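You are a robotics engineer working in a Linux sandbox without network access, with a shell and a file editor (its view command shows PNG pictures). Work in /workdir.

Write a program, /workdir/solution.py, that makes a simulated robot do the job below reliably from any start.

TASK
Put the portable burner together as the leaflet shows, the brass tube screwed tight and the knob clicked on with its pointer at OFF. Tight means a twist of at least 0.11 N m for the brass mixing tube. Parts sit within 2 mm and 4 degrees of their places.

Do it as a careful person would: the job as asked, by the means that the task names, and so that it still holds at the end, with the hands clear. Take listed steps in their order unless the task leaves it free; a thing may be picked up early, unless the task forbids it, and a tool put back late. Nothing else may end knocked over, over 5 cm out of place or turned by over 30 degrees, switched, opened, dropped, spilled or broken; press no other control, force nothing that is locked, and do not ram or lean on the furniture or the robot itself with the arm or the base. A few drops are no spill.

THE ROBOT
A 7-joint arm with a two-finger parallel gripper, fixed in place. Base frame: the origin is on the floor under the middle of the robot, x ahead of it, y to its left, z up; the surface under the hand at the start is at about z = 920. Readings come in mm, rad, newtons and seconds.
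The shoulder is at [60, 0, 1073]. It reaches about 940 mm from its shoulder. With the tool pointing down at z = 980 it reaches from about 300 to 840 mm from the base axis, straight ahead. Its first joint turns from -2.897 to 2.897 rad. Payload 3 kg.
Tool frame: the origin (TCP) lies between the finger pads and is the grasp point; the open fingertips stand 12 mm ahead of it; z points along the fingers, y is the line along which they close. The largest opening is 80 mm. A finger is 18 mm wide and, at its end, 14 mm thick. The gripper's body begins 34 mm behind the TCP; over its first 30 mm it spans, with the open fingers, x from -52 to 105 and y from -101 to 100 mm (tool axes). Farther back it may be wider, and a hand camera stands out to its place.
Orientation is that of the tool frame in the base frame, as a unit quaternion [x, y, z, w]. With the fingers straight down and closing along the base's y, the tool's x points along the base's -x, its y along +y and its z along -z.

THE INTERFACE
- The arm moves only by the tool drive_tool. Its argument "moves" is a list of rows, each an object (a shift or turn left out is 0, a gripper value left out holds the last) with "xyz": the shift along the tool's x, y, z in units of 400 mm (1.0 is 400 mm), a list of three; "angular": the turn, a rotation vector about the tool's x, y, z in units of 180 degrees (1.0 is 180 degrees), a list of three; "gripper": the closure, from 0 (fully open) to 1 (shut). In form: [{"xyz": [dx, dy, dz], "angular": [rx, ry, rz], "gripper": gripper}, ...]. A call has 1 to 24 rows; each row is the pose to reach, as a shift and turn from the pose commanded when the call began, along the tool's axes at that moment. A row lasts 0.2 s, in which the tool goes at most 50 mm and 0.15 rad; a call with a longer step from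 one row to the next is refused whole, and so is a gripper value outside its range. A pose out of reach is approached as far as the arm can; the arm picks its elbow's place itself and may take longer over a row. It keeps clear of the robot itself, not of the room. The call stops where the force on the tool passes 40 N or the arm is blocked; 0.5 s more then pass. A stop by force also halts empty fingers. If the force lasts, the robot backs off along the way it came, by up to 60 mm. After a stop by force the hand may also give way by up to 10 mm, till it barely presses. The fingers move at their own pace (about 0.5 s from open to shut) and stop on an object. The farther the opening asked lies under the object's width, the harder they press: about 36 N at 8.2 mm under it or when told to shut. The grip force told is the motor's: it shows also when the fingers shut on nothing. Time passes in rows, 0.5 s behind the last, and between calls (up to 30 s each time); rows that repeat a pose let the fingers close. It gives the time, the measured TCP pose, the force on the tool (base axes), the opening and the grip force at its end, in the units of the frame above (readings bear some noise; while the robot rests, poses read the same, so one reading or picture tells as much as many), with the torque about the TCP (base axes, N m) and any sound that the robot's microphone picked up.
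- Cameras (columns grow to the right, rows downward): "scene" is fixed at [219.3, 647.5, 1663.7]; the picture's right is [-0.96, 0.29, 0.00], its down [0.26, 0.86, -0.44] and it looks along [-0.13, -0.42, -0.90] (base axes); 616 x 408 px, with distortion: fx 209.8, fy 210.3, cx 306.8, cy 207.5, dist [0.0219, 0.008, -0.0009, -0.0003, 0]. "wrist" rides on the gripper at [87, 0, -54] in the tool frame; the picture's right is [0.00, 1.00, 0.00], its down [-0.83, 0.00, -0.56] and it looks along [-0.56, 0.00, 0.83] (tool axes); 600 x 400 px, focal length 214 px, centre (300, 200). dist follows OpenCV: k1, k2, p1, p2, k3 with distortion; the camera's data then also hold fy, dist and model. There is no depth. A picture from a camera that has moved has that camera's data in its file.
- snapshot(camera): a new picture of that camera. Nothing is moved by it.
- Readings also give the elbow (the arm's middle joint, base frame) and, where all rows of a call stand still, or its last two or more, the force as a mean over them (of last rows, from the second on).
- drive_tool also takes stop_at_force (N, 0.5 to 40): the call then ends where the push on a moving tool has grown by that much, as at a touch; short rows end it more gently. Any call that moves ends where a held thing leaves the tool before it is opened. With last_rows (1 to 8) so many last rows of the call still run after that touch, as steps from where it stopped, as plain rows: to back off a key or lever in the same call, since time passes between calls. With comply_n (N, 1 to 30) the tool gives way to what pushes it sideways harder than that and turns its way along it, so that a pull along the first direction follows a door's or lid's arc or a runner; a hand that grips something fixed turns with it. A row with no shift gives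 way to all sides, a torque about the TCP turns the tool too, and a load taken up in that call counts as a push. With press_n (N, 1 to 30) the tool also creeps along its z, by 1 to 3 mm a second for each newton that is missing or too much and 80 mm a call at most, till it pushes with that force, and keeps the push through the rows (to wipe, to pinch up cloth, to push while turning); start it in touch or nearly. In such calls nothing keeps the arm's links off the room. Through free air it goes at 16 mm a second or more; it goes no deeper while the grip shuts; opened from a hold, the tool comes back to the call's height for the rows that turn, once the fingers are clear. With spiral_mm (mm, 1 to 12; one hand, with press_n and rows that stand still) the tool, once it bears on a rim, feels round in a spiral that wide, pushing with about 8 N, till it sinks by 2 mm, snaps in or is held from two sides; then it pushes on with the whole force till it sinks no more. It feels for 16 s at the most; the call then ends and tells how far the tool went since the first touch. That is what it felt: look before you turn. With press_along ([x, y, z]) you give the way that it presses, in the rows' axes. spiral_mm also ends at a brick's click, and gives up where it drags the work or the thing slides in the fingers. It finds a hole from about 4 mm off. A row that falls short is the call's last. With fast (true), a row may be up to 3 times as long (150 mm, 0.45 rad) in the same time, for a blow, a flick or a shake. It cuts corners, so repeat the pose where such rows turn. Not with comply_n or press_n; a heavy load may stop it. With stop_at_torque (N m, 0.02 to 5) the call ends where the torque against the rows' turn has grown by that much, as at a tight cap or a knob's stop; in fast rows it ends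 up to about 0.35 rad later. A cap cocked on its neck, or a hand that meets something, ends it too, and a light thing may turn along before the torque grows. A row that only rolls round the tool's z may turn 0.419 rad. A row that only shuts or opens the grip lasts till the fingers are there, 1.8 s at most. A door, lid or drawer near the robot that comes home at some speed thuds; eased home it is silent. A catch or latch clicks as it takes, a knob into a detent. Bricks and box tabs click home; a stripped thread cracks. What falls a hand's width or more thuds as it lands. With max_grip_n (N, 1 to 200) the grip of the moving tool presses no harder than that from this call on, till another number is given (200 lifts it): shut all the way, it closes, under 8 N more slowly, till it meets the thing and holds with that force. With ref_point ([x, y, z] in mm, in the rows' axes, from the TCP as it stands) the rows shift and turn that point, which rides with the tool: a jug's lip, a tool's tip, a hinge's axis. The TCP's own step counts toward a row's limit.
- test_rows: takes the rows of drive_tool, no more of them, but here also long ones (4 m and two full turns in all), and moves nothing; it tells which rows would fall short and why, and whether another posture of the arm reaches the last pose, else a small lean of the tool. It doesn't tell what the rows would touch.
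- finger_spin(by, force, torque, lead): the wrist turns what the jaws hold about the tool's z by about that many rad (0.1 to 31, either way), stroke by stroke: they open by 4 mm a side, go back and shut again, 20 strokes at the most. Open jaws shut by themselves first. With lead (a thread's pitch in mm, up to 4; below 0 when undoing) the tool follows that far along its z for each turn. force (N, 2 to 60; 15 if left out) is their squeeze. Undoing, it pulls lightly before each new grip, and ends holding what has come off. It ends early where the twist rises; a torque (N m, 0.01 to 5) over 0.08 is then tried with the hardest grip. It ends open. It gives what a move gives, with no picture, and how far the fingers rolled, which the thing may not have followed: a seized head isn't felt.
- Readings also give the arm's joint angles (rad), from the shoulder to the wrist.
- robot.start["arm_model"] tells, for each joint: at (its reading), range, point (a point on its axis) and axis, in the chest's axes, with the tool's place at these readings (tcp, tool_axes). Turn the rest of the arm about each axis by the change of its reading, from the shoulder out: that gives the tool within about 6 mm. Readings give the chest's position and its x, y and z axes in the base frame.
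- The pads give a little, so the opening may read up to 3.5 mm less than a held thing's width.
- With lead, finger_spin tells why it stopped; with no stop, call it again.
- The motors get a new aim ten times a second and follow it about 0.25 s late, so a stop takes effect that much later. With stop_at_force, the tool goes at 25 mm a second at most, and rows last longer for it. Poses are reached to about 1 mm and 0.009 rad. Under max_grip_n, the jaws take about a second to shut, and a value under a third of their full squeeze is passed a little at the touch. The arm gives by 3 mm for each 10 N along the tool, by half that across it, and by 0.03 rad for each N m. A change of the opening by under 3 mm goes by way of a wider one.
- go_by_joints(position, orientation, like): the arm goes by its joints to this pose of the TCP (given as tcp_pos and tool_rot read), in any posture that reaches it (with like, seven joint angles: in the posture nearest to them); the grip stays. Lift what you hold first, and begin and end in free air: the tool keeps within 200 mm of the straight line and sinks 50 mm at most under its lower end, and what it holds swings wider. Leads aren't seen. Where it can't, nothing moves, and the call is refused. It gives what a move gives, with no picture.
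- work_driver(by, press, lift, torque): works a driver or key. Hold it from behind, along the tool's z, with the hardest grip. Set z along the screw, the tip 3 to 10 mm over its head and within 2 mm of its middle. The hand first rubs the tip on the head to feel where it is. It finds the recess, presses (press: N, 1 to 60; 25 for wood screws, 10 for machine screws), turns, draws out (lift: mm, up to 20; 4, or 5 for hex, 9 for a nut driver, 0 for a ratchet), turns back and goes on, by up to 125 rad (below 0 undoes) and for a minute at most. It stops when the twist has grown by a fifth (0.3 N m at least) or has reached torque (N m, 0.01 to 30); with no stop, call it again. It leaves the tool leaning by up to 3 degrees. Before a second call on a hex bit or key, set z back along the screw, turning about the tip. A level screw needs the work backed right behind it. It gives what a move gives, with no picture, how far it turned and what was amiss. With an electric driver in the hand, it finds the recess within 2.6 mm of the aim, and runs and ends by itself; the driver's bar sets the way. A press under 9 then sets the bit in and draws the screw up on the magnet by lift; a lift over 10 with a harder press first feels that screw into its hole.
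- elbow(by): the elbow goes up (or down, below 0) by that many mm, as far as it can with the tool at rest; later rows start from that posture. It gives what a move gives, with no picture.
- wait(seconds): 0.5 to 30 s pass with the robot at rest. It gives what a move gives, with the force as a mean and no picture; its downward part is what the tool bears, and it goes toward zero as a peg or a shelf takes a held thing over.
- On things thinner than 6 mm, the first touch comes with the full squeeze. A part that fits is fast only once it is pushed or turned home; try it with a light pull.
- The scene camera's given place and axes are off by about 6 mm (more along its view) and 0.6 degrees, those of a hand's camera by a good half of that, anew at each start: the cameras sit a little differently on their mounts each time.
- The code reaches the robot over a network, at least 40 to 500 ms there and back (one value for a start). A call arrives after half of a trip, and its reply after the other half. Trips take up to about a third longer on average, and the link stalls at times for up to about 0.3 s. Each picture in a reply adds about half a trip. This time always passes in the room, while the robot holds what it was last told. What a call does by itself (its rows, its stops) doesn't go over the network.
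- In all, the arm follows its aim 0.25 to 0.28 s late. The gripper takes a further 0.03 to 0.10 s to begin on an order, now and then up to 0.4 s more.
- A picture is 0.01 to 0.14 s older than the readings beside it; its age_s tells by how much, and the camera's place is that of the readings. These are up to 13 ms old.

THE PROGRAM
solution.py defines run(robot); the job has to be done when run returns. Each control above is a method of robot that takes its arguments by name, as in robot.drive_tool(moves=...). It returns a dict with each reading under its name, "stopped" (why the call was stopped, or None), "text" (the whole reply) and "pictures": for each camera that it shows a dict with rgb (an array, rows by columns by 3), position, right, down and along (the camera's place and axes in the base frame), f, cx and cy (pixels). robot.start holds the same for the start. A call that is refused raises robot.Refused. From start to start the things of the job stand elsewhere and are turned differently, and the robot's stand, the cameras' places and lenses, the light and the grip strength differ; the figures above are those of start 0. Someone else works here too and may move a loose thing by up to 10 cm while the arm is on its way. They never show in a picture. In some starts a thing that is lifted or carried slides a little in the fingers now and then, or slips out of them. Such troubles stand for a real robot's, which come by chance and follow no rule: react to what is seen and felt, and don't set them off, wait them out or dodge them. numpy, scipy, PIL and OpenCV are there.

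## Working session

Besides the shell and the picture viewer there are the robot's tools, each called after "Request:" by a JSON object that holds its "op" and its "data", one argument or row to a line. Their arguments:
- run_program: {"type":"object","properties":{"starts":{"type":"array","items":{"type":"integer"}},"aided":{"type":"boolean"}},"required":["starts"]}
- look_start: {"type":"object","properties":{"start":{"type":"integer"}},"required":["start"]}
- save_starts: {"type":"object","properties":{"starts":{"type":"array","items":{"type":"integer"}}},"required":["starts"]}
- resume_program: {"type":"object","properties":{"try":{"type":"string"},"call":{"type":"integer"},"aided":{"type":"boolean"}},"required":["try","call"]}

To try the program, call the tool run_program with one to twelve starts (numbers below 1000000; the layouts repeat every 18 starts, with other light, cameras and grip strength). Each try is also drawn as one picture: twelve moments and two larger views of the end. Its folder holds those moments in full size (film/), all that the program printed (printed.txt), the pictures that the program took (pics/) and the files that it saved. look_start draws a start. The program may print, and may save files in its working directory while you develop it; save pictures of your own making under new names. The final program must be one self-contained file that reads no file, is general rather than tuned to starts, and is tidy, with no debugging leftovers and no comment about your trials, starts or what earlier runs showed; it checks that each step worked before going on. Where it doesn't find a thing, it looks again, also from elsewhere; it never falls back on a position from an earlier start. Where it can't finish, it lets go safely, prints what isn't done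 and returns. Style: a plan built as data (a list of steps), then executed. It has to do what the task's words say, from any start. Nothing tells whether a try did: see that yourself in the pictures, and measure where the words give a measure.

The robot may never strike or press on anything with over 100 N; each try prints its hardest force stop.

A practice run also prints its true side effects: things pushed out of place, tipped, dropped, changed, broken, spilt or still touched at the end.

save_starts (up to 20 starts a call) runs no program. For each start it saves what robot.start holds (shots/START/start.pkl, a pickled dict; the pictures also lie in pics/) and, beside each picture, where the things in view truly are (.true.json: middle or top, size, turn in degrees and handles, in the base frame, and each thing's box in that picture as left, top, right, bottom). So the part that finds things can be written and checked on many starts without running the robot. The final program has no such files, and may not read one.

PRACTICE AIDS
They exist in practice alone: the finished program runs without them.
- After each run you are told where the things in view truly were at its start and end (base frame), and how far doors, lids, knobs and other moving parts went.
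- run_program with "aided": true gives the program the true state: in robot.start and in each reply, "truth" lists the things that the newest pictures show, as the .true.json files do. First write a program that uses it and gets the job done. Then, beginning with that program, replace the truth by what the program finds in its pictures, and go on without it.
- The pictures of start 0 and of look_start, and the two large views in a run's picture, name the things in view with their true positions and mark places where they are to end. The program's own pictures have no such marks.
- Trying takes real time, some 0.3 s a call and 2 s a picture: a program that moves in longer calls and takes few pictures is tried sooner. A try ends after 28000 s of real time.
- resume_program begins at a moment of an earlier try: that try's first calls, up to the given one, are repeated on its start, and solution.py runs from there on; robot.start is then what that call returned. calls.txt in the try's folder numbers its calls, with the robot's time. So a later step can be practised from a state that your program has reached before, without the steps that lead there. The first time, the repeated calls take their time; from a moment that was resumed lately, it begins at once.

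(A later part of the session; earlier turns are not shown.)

```bash
mkdir -p /workdir/dev; cd /workdir; cat > dev/base.py <<'EOF'
import numpy as np, pickle, math
from scipy.spatial.transform import Rotation as Rot

def Rz(a):
    return Rot.from_euler('z', a, degrees=True).as_matrix()
DOWN = np.diag([-1.0, 1.0, -1.0])
CAM_P = np.array([87.0, 0, -54.0])
CAM_A = np.array([-0.56, 0, 0.83]); CAM_A /= np.linalg.norm(CAM_A)
def down(yaw, lean=0.0):
    return Rz(yaw) @ Rot.from_euler('y', -lean, degrees=True).as_matrix() @ DOWN

class Arm:
    def __init__(s, robot):
        s.r = robot; s.last = robot.start; s.n = 0
        s.take(robot.start)
    def take(s, rep):
        s.last = rep
        s.p = np.array(rep['tcp_pos'], float); s.R = Rot.from_quat(rep['tool_rot']).as_matrix()
        return rep
    def rows(s, p, R, step=45.0, turn=0.14, grip=None):
        d = s.R.T @ (np.array(p, float) - s.p)
        w = Rot.from_matrix(s.R.T @ R).as_rotvec()
        n = max(1, int(np.ceil(max(np.linalg.norm(d) / step, np.linalg.norm(w) / turn))))
        out = []
        for i in range(1, min(n, 24) + 1):
            row = {'xyz': list(d * i / n / 400), 'angular': list(w * i / n / np.pi)}
            if grip is not None: row['gripper'] = grip
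            out.append(row)
        return out, n <= 24
    def go(s, p, R=None, step=45.0, turn=0.14, grip=None, **kw):
        R = s.R if R is None else R
        for k in range(5):
            rows, whole = s.rows(p, R, step, turn, grip)
            rep = s.take(s.r.drive_tool(moves=rows, **kw))
            if whole or rep['stopped']: break
        if rep['stopped']: print('STOPPED', rep['stopped'], rep['text'])
        return rep
    def grip(s, g, n=3, **kw):
        return s.take(s.r.drive_tool(moves=[{'gripper': g}] * n, **kw))
    def snap(s, tag='', cam='wrist'):
        rep = s.r.snapshot(camera=cam)
        pic = rep['pictures'][cam]
        s.n += 1
        pickle.dump({'pic': pic, 'p': s.p, 'R': s.R, 'truth': rep.get('truth'), 'last': {k: v for k, v in s.last.items() if k != 'pictures'}}, open(f'snap_{s.n:03d}_{tag}.pkl', 'wb'))
        return rep
    def look(s, target, R, dist):
        p = np.array(target, float) - R @ CAM_A * dist - R @ CAM_P
        return s.go(p, R)
EOF
cat > dev/e1.py <<'EOF'
def run(robot):
    a = Arm(robot)
    print(robot.start.get('truth'))
    c = np.array([779., -136., 1053.]); yaw = -13.0
    fw = Rz(yaw) @ [1, 0, 0]; lf = Rz(yaw) @ [0, 1, 0]
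    up = np.array([0, 0, math.cos(0.5)]) + fw * math.sin(0.5)
    c = c - fw * 20
    R = down(yaw, 25)
    rep = a.look(c, R, 300); print(rep['text']); print(rep.keys(), rep['pictures'].keys())
    rep = a.snap('all'); print(rep['text'], rep.keys())
    for v in (75, 0, -65):
        for u in (105, -105):
            rep = a.look(c + lf * u + up * (v + 15), R, 150)
            print(rep['tcp_pos'], rep['stopped'])
            a.snap(f'l{u}_{v}')
EOF
cat dev/base.py dev/e1.py > solution.py
```

```text
(no output)
```

Request:
{"op": "run_program", "data": {
  "starts": [1],
  "aided": true
}}

```text
start 1: the program ran to its end; ended at 15 s after 14 calls; force stops 0; side effects: none; picture: runs/003_start1/film.png
truly, at the start (base frame, mm): portable burner case middle [438.0, 34.0, 957.0], turned -92.0 degrees; drip ring middle [419.0, 264.0, 928.0], turned -80.0 degrees; large burner crown middle [428.0, 441.0, 932.0], turned 70.0 degrees; cap ring middle [431.0, 574.0, 927.0], turned 6.0 degrees; small burner crown middle [446.0, -144.0, 934.0], turned 121.0 degrees; small burner cap middle [351.0, -272.0, 927.0], turned -118.0 degrees; wok support finger middle [511.0, -173.0, 974.0], turned 90.0 degrees; wok support finger middle [565.0, -173.0, 974.0], turned 90.0 degrees; wok support finger middle [511.0, -284.0, 974.0], turned -90.0 degrees; wok support finger middle [565.0, -284.0, 974.0], turned -90.0 degrees; brass mixing tube middle [361.0, -135.0, 934.0], turned 93.0 degrees; gas knob middle [451.0, -230.0, 931.0], turned -62.0 degrees; finger rest middle [538.0, -229.0, 932.0], turned -90.0 degrees; portable burner leaflet middle [779.0, -136.0, 1053.0], turned -103.0 degrees
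truly, at the end (base frame, mm): portable burner case middle [438.0, 34.0, 957.0], turned -92.0 degrees; drip ring middle [419.0, 264.0, 928.0], turned -80.0 degrees; large burner crown middle [428.0, 441.0, 932.0], turned 70.0 degrees; cap ring middle [431.0, 574.0, 927.0], turned 6.0 degrees; small burner crown middle [446.0, -144.0, 934.0], turned 121.0 degrees; small burner cap middle [351.0, -272.0, 927.0], turned -118.0 degrees; wok support finger middle [511.0, -173.0, 974.0], turned 90.0 degrees; wok support finger middle [565.0, -173.0, 974.0], turned 90.0 degrees; wok support finger middle [511.0, -284.0, 974.0], turned -90.0 degrees; wok support finger middle [565.0, -284.0, 974.0], turned -90.0 degrees; brass mixing tube middle [361.0, -135.0, 934.0], turned 93.0 degrees; gas knob middle [451.0, -230.0, 931.0], turned -62.0 degrees; portable burner leaflet middle [779.0, -136.0, 1053.0], turned -103.0 degrees; finger rest middle [538.0, -229.0, 932.0], turned -90.0 degrees
, 574.0, 927.0], 'size': [98.0, 98.0, 14.0], 'yaw': 6.0, 'tilt': 0, 'foot_top_z': [920.0, 934.0]}, {'name': 'small burner crown', 'centre': [446.0, -144.0, 934.0], 'size': [34.0, 34.0, 28.0], 'yaw': 121.0, 'tilt': 0, 'foot_top_z': [920.0, 948.0]}, {'name': 'small burner cap', 'centre': [351.0, -272.0, 927.0], 'size': [38.0, 38.0, 15.0], 'yaw': -118.0, 'tilt': 0, 'foot_top_z': [920.0, 935.0]}, {'name': 'wok support finger', 'centre': [511.0, -173.0, 974.0], 'size': [71.0, 8.0, 84.0], 'yaw': 90.0, 'tilt': 0, 'foot_top_z': [932.0, 1016.0]}, {'name': 'wok support finger', 'centre': [565.0, -173.0, 974.0], 'size': [71.0, 8.0, 84.0], 'yaw': 90.0, 'tilt': 0, 'foot_top_z': [932.0, 1016.0]}, {'name': 'wok support finger', 'centre': [511.0, -284.0, 974.0], 'size': [71.0, 8.0, 84.0], 'yaw': -90.0,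 'tilt': 0, 'foot_top_z': [932.0, 1016.0]}, {'name': 'wok support finger', 'centre': [565.0, -284.0, 974.0], 'size': [71.0, 8.0, 84.0], 'yaw': -90.0, 'tilt': 0, 'foot_top_z': [932.0, 1016.0]}, {'name': 'brass mixing tube', 'centre': [361.0, -135.0, 934.0], 'size': [22.0, 22.0, 28.0], 'yaw': 93.0, 'tilt': 0, 'foot_top_z': [920.0, 948.0]}, {'name': 'gas knob', 'centre': [451.0, -230.0, 931.0], 'size': [36.0, 36.0, 22.0], 'yaw': -62.0, 'tilt': 0, 'foot_top_z': [920.0, 942.0]}, {'name': 'finger rest', 'centre': [538.0, -229.0, 932.0], 'size': [200.0, 90.0, 25.0], 'yaw': -90.0, 'tilt': 0, 'foot_top_z': [920.0, 945.0]}, {'name': 'portable burner leaflet', 'centre': [779.0, -136.0, 1053.0], 'size': [420.0, 193.0, 265.0], 'yaw': -103.0, 'tilt': 0, 'foot_top_z': [920.0, 1185.0]}]
clock: 1.7
tcp_pos: [609.8, -95.9, 1195.7]
tool_rot: [0.11, 0.97, -0.024, 0.215]
wrist_force: [1.3, 0.3, 1.2]
moment: [0.06, 0.04, -0.02]
finger_gap: 79.8
grip_force: 0.1
joint angles: [-0.365, -0.255, 0.182, 2.168, 0.037, 0.789, 0.028]
elbow: [63.1, 16.1, 1401.0]
joints allow a turn about the tool's z of: [2.094, -3.84]
chest position: [-0.1, 0.0, 1072.9]
chest axes: [[1.0, 0.0, -0.0001], [0.0, 1.0, 0.0], [0.0001, 0.0, 1.0]]
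dict_keys(['stopped', 'text', 'clock', 'tcp_pos', 'tool_rot', 'wrist_force', 'moment', 'finger_gap', 'grip_force', 'joint angles', 'elbow', "joints allow a turn about the tool's z of", 'chest position', 'chest axes', 'truth', 'pictures']) dict_keys([])
taken dict_keys(['stopped', 'text', 'taken', 'truth', 'pictures'])
[797.3, -34.7, 1196.6] None
[752.5, -236.6, 1196.3] None
[764.9, -25.0, 1130.1] None
[717.2, -229.7, 1130.8] None
[733.0, -17.8, 1074.1] None
[686.6, -221.7, 1074.0] None
```

```bash
cd /workdir; ls -R runs/003_start1 | head -50; cat runs/003_start1/calls.txt | cut -c1-200; python3 -c "
from PIL import Image
import glob
fs=sorted(glob.glob('runs/003_start1/pics/*wrist.png'))
print(fs)
ims=[Image.open(f).rotate(180) for f in fs[2:]]
W=Image.new('RGB',(1200,1200))
for i,im in enumerate(ims): W.paste(im,((i%2)*600,(i//2)*400))
W.save('v/a.png')
Image.open(fs[1]).rotate(180).resize((1500,1000),Image.LANCZOS).save('v/b.png')
"
```

```text
runs/003_start1:
calls.txt
film
film.png
pics
printed.txt
snap_001_all.pkl
snap_002_l105_75.pkl
snap_003_l-105_75.pkl
snap_004_l105_0.pkl
snap_005_l-105_0.pkl
snap_006_l105_-65.pkl
snap_007_l-105_-65.pkl
solution.py

runs/003_start1/film:
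00_0s.png
01_0s.png
02_6s.png
03_6s.png
04_6s.png
05_6s.png
06_13s.png
07_13s.png
08_13s.png
09_13s.png
10_15s.png
11_15s.png

runs/003_start1/pics:
000_scene.json
000_scene.png
000_wrist.json
000_wrist.png
002_wrist.json
002_wrist.png
004_wrist.json
004_wrist.png
007_wrist.json
007_wrist.png
009_wrist.json
009_wrist.png
011_wrist.json
011_wrist.png
014_wrist.json
014_wrist.png
016_wrist.json
016_wrist.png
1 1.7 s drive_tool
2 2.0 s snapshot
3 3.9 s drive_tool
4 4.2 s snapshot
5 6.1 s drive_tool
6 6.4 s snapshot
7 8.3 s drive_tool
8 8.5 s snapshot
9 10.5 s drive_tool
10 10.7 s snapshot
11 12.6 s drive_tool
12 12.9 s snapshot
13 14.8 s drive_tool
14 15.1 s snapshot
['runs/003_start1/pics/000_wrist.png', 'runs/003_start1/pics/002_wrist.png', 'runs/003_start1/pics/004_wrist.png', 'runs/003_start1/pics/007_wrist.png', 'runs/003_start1/pics/009_wrist.png', 'runs/003_start1/pics/011_wrist.png', 'runs/003_start1/pics/014_wrist.png', 'runs/003_start1/pics/016_wrist.png']
```

View /workdir/v/a.png

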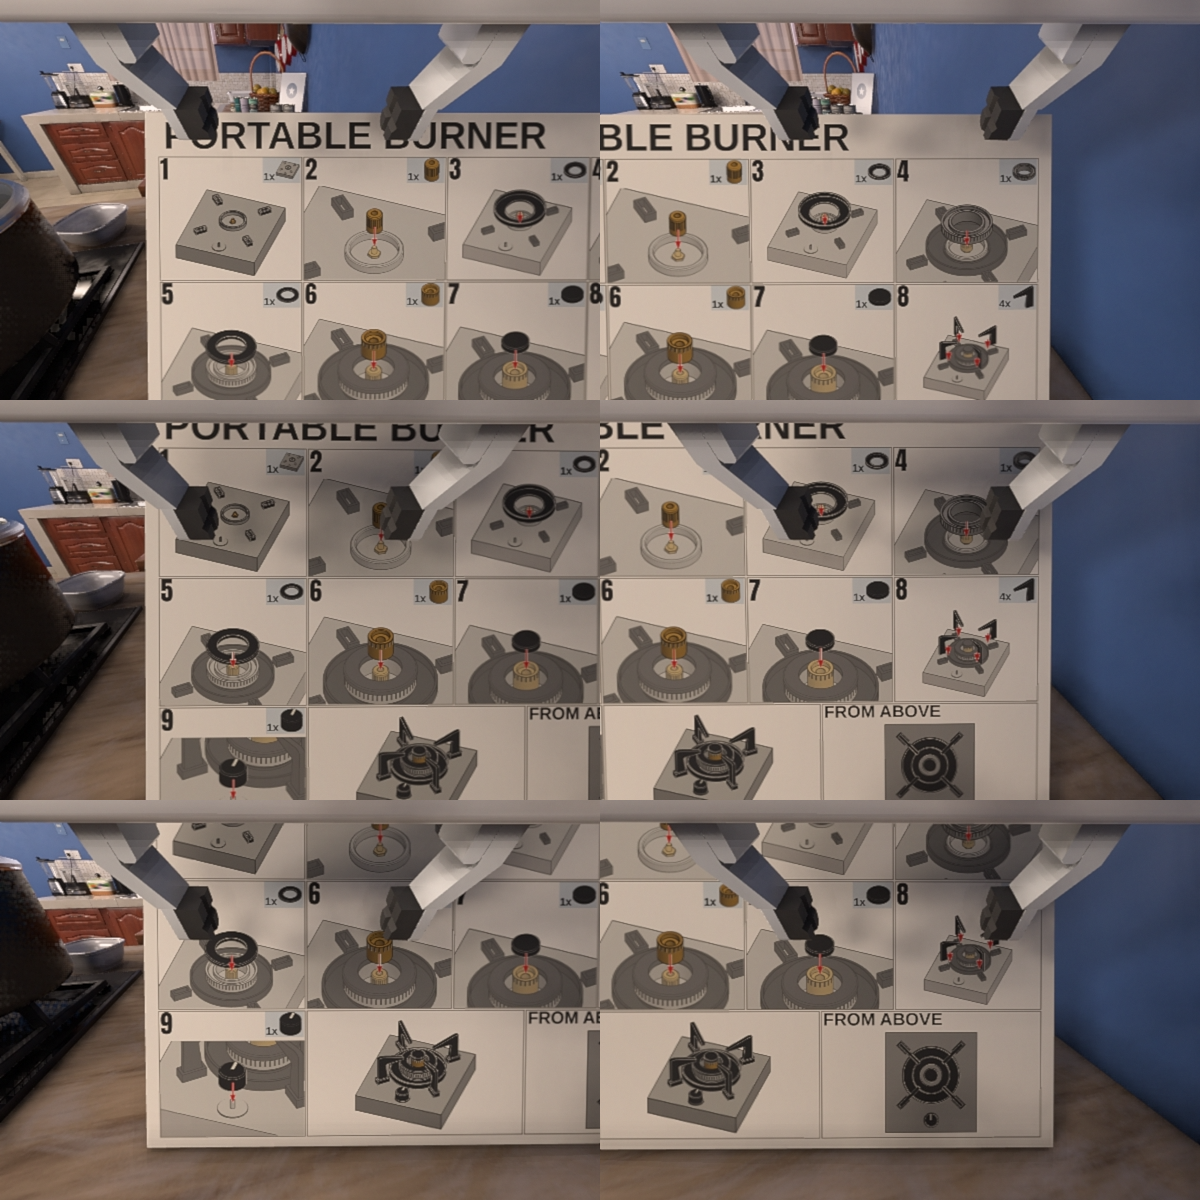

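```bash
cd /workdir; python3 -c "
from PIL import Image
im=Image.open('v/a.png')
boxes=[(160,155,305,282),(305,155,450,282),(750,155,895,282),(895,155,1040,282),(160,577,305,704),(305,577,450,704),(750,577,895,704),(895,577,1040,704),(160,1010,305,1137),(340,1010,485,1137),(860,1010,1005,1137)]
W=Image.new('RGB',(435*3,381*4))
for i,b in enumerate(boxes): W.paste(im.crop(b).resize((435,381),Image.LANCZOS),((i%3)*435,(i//3)*381))
W.save('v/b.png')
"
```

```text
(no output)
```

View /workdir/v/b.png

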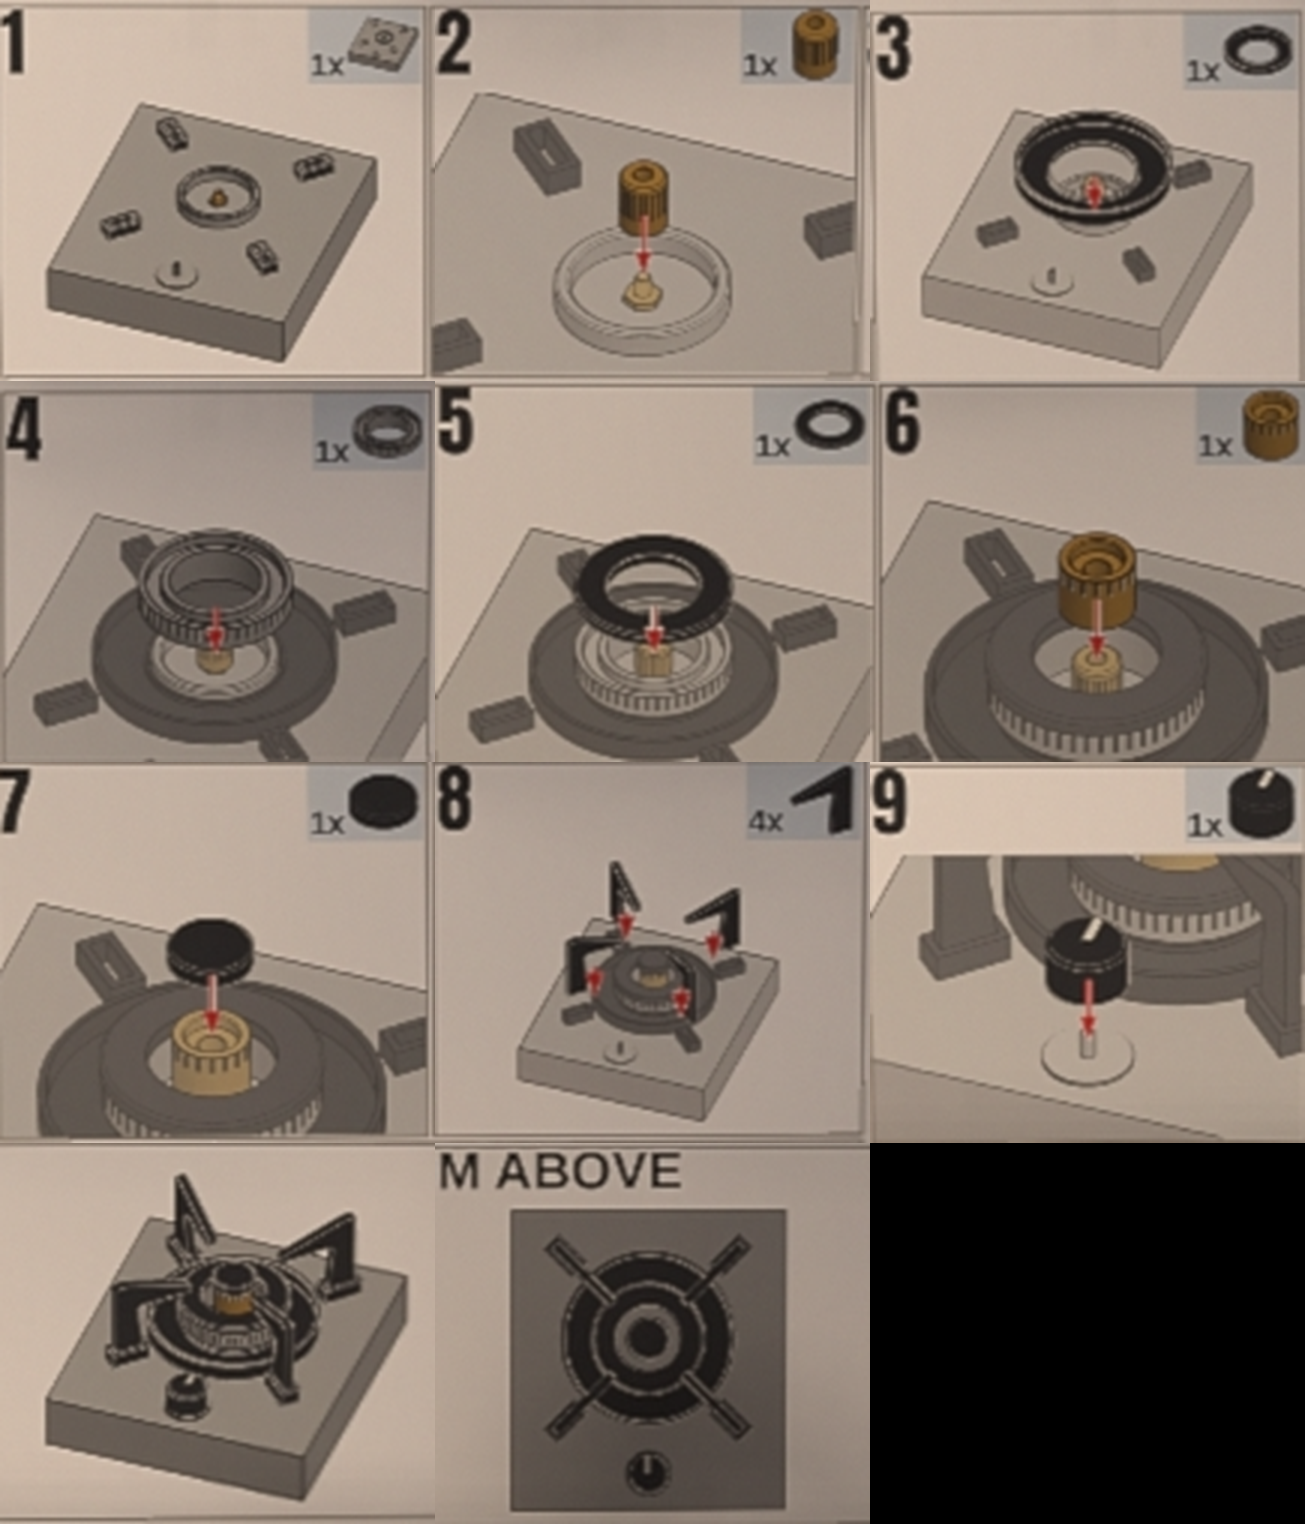

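```bash
cd /workdir; cat > dev/e2.py <<'EOF'
def run(robot):
    a = Arm(robot)
    T = {}
    for t in robot.start['truth']: T.setdefault(t['name'], []).append(np.array(t['centre']))
    c = T['portable burner case'][0]
    def at(tag, p, yaw, lean, d):
        R = down(yaw, lean)
        q = np.array(p, float) - R @ CAM_A * d - R @ CAM_P
        if a.p[2] < 1100 and np.linalg.norm(q[:2]-a.p[:2]) > 60: a.go([a.p[0], a.p[1], 1100])
        a.go([q[0], q[1], max(q[2], 1100)], R)
        rep = a.go(q, R)
        print(tag, q.round(1), rep['tcp_pos'], rep['stopped'])
        a.snap(tag)
    at('case_top', [c[0], c[1], 980], 0, -34, 200)
    at('jet_top', [c[0] + 20, c[1], 980], 0, -34, 135)
    at('stem_top', [c[0] - 80, c[1], 980], 0, -34, 135)
    at('jet_obl', [c[0] + 20, c[1], 980], 0, 20, 110)
    at('stem_obl', [c[0] - 95, c[1], 980], 0, 20, 110)
    for n, tag in (('drip ring', 'drip'), ('large burner crown', 'lcrown'), ('cap ring', 'capring')):
        at(tag + '_top', T[n][0], 30, -34, 140)
        at(tag + '_obl', T[n][0], 30, 20, 120)
    for n, tag in (('brass mixing tube', 'tube'), ('small burner crown', 'scrown'), ('gas knob', 'knob'), ('small burner cap', 'scap')):
        at(tag + '_top', T[n][0], 0, -34, 200 if tag in ('tube', 'scrown') else 150)
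    at('small_obl', [380, -230, 930], 0, 10, 140)
    at('rest_top', [538, -229, 960], 0, -34, 190)
    at('rest_obl', [520, -229, 975], 0, 20, 160)
    a.snap('scene', 'scene')
EOF
cat dev/base.py dev/e2.py > solution.py
```

```text
(no output)
```

Request:
{"op": "run_program", "data": {
  "starts": [1],
  "aided": true
}}

```text
start 1: the program ran to its end; ended at 86 s after 67 calls; force stops 0; side effects: none; picture: runs/004_start1/film.png
truly, at the start (base frame, mm): portable burner case middle [438.0, 34.0, 957.0], turned -92.0 degrees; drip ring middle [419.0, 264.0, 928.0], turned -80.0 degrees; large burner crown middle [428.0, 441.0, 932.0], turned 70.0 degrees; cap ring middle [431.0, 574.0, 927.0], turned 6.0 degrees; small burner crown middle [446.0, -144.0, 934.0], turned 121.0 degrees; small burner cap middle [351.0, -272.0, 927.0], turned -118.0 degrees; wok support finger middle [511.0, -173.0, 974.0], turned 90.0 degrees; wok support finger middle [565.0, -173.0, 974.0], turned 90.0 degrees; wok support finger middle [511.0, -284.0, 974.0], turned -90.0 degrees; wok support finger middle [565.0, -284.0, 974.0], turned -90.0 degrees; brass mixing tube middle [361.0, -135.0, 934.0], turned 93.0 degrees; gas knob middle [451.0, -230.0, 931.0], turned -62.0 degrees; finger rest middle [538.0, -229.0, 932.0], turned -90.0 degrees; portable burner leaflet middle [779.0, -136.0, 1053.0], turned -103.0 degrees
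truly, at the end (base frame, mm): portable burner case middle [438.0, 34.0, 957.0], turned -92.0 degrees; drip ring middle [419.0, 264.0, 928.0], turned -80.0 degrees; large burner crown middle [428.0, 441.0, 932.0], turned 70.0 degrees; cap ring middle [431.0, 574.0, 927.0], turned 6.0 degrees; small burner crown middle [446.0, -144.0, 934.0], turned 121.0 degrees; small burner cap middle [351.0, -272.0, 927.0], turned -118.0 degrees; wok support finger middle [517.0, -174.0, 974.0], turned 90.0 degrees; wok support finger middle [565.0, -173.0, 974.0], turned 90.0 degrees; wok support finger middle [518.0, -284.0, 974.0], turned -90.0 degrees; wok support finger middle [566.0, -284.0, 974.0], turned -90.0 degrees; brass mixing tube middle [361.0, -135.0, 934.0], turned 93.0 degrees; gas knob middle [451.0, -230.0, 931.0], turned -62.0 degrees; finger rest middle [539.0, -229.0, 932.0], turned -90.0 degrees; portable burner leaflet middle [779.0, -136.0, 1053.0], turned -103.0 degrees
case_top [ 479.9   34.  1086.6] [478.9, 33.3, 1086.9] None
jet_top [ 499.9   34.  1021.6] [500.7, 33.4, 1022.2] None
stem_top [ 399.9   34.  1021.6] [399.2, 34.6, 1020.3] None
jet_obl [ 469.2   34.  1023.7] [470.0, 34.6, 1023.1] None
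stem_obl [ 354.2   34.  1023.7] [354.7, 33.9, 1022.5] None
drip_top [455.3 285.  974.6] [454.9, 283.6, 975.0] None
drip_obl [421.7 265.6 977.5] [421.4, 265.1, 976.5] None
lcrown_top [464.3 462.  978.6] [464.3, 460.5, 977.5] None
lcrown_obl [430.7 442.6 981.5] [432.2, 444.0, 982.2] None
capring_top [467.3 595.  973.6] [460.0, 561.3, 1088.6] None
capring_obl [433.7 575.6 976.5] [434.2, 576.3, 976.8] None
tube_top [ 402.9 -135.  1040.6] [403.7, -134.4, 1041.3] None
scrown_top [ 487.9 -144.  1040.6] [487.4, -143.1, 1040.3] None
knob_top [ 492.9 -230.   987.6] [495.4, -231.1, 993.7] None
scap_top [ 392.9 -272.   983.6] [393.4, -273.7, 983.3] None
small_obl [ 377.8 -230.   992.6] [376.4, -230.3, 992.9] None
rest_top [ 579.9 -229.  1056.6] [579.2, -227.9, 1057.3] None
rest_obl [ 490.8 -229.  1048. ] [490.2, -229.1, 1047.2] None
```

```bash
cd /workdir; cat > dev/mont.py <<'EOF'
import sys,glob,pickle
from PIL import Image, ImageDraw
def load(f): return pickle.load(open(f,'rb'))
def mont(fs,out,cols=2,crop=None,scale=1):
    ims=[]
    for f in fs:
        im=Image.fromarray(load(f)['pic']['rgb']) if f.endswith('pkl') else Image.open(f).convert('RGB')
        if crop: im=im.crop(crop)
        if scale!=1: im=im.resize((int(im.width*scale),int(im.height*scale)),Image.LANCZOS)
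        ImageDraw.Draw(im).text((3,3),f.split('/')[-1],fill=(255,255,0))
        ims.append(im)
    w=max(i.width for i in ims);h=max(i.height for i in ims)
    W=Image.new('RGB',(w*cols,h*((len(ims)+cols-1)//cols)))
    for i,im in enumerate(ims): W.paste(im,((i%cols)*w,(i//cols)*h))
    W.save(out)
if __name__=='__main__':
    import argparse
    ap=argparse.ArgumentParser(); ap.add_argument('files',nargs='+'); ap.add_argument('-o',default='v/a.png'); ap.add_argument('-c',type=int,default=2); ap.add_argument('-s',type=float,default=1); ap.add_argument('--crop',type=int,nargs=4)
    a=ap.parse_args(); mont(a.files,a.o,a.c,a.crop,a.s)
EOF
python3 dev/mont.py runs/004_start1/snap_00[1-5]*.pkl runs/004_start1/snap_019* -o v/a.png
python3 dev/mont.py runs/004_start1/snap_00[6-9]*.pkl runs/004_start1/snap_01[01]*.pkl -o v/b.png --crop 130 60 470 330 -s 2
```

```text
(no output)
```

View /workdir/v/a.png

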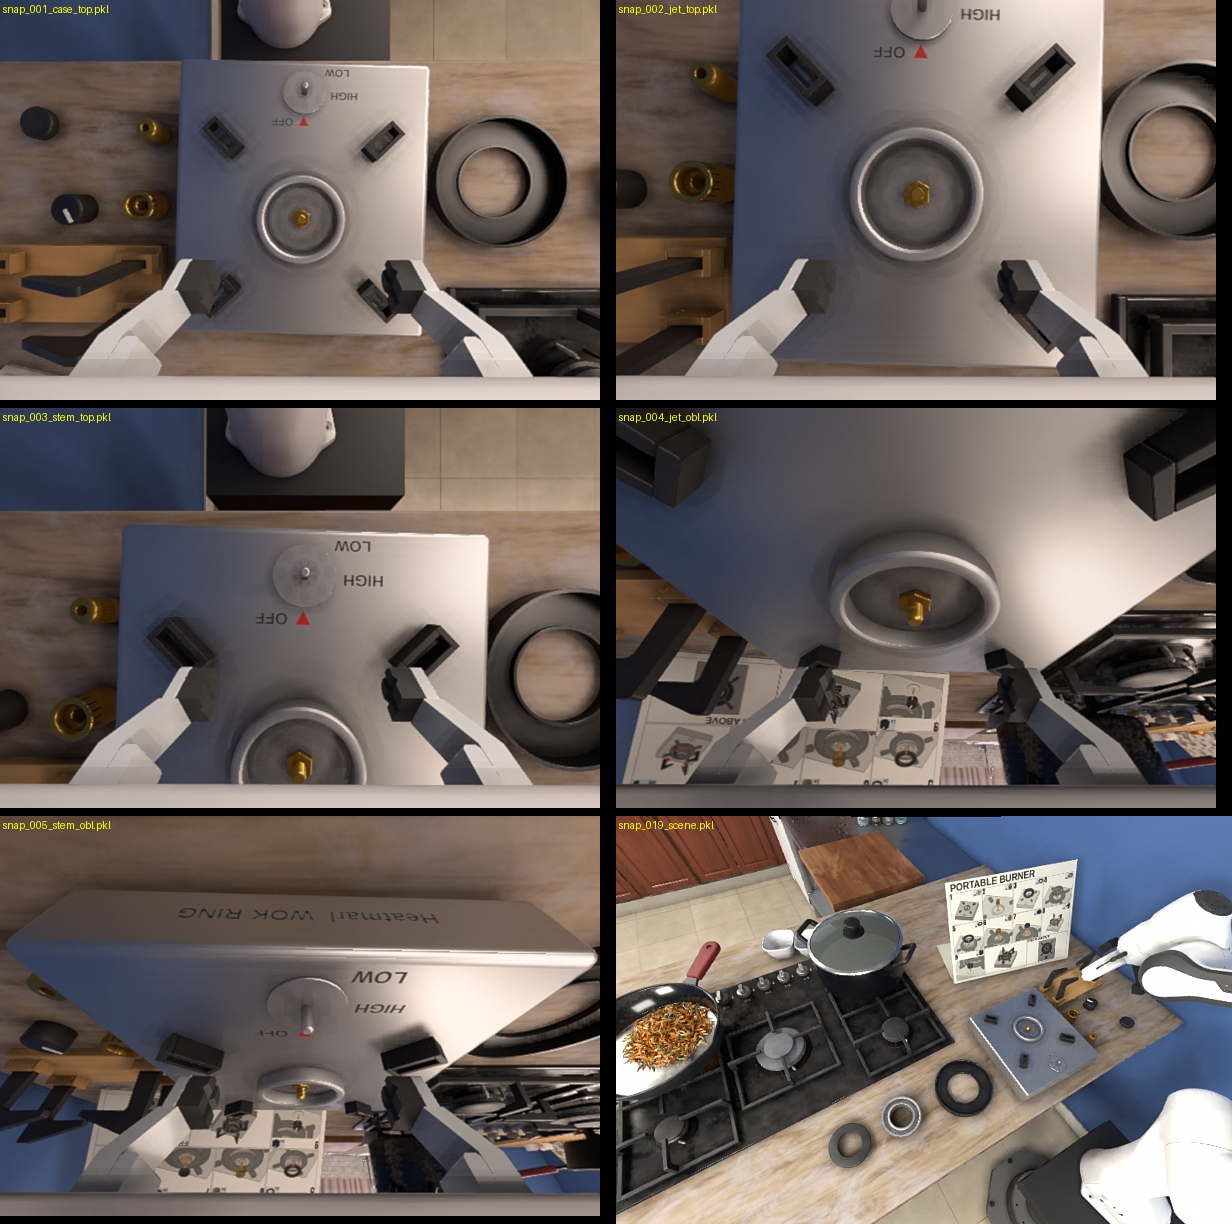

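View /workdir/v/b.png

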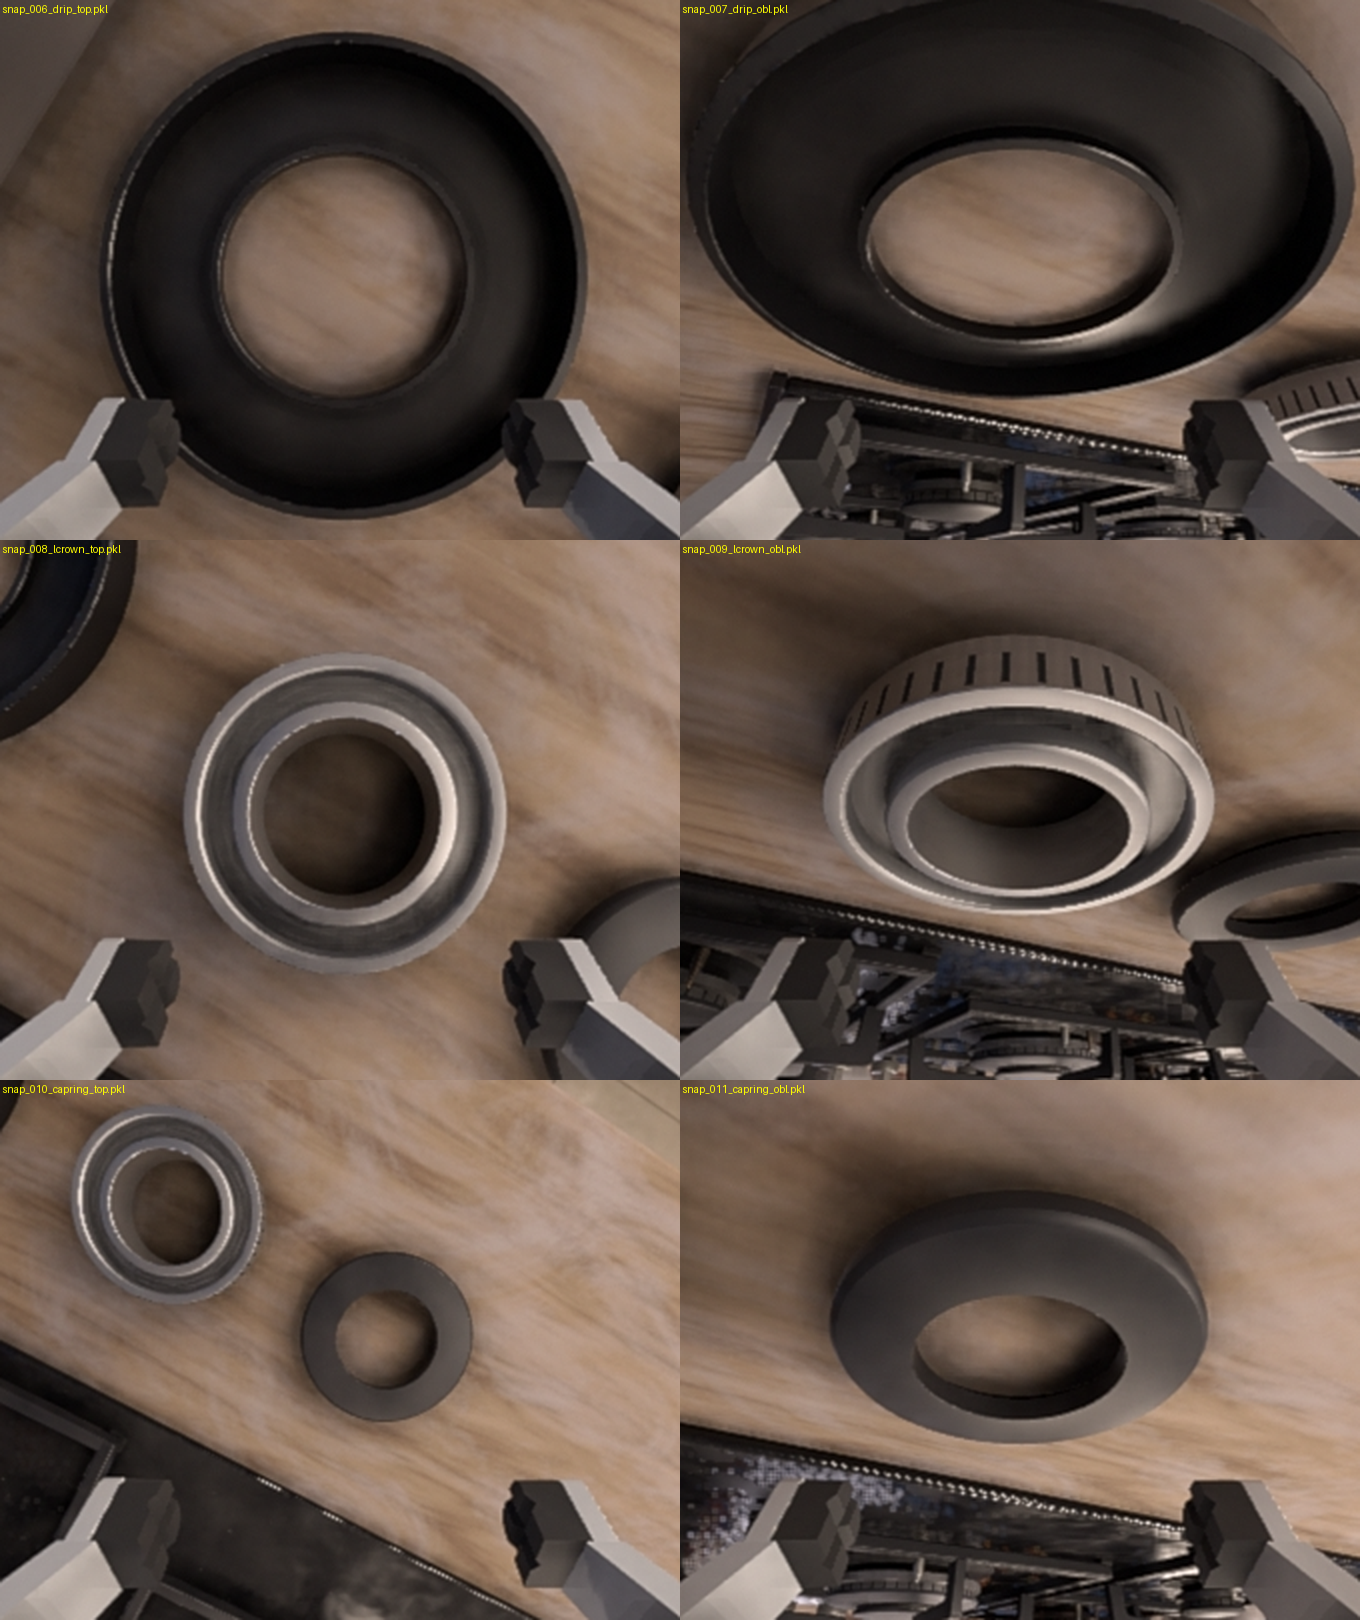

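```bash
cd /workdir; python3 dev/mont.py runs/004_start1/snap_01[2-5]*.pkl -o v/a.png --crop 220 130 380 270 -s 4
python3 dev/mont.py runs/004_start1/snap_01[6-8]*.pkl -o v/b.png --crop 20 30 580 330 -s 2 -c 1
```

```text
(no output)
```

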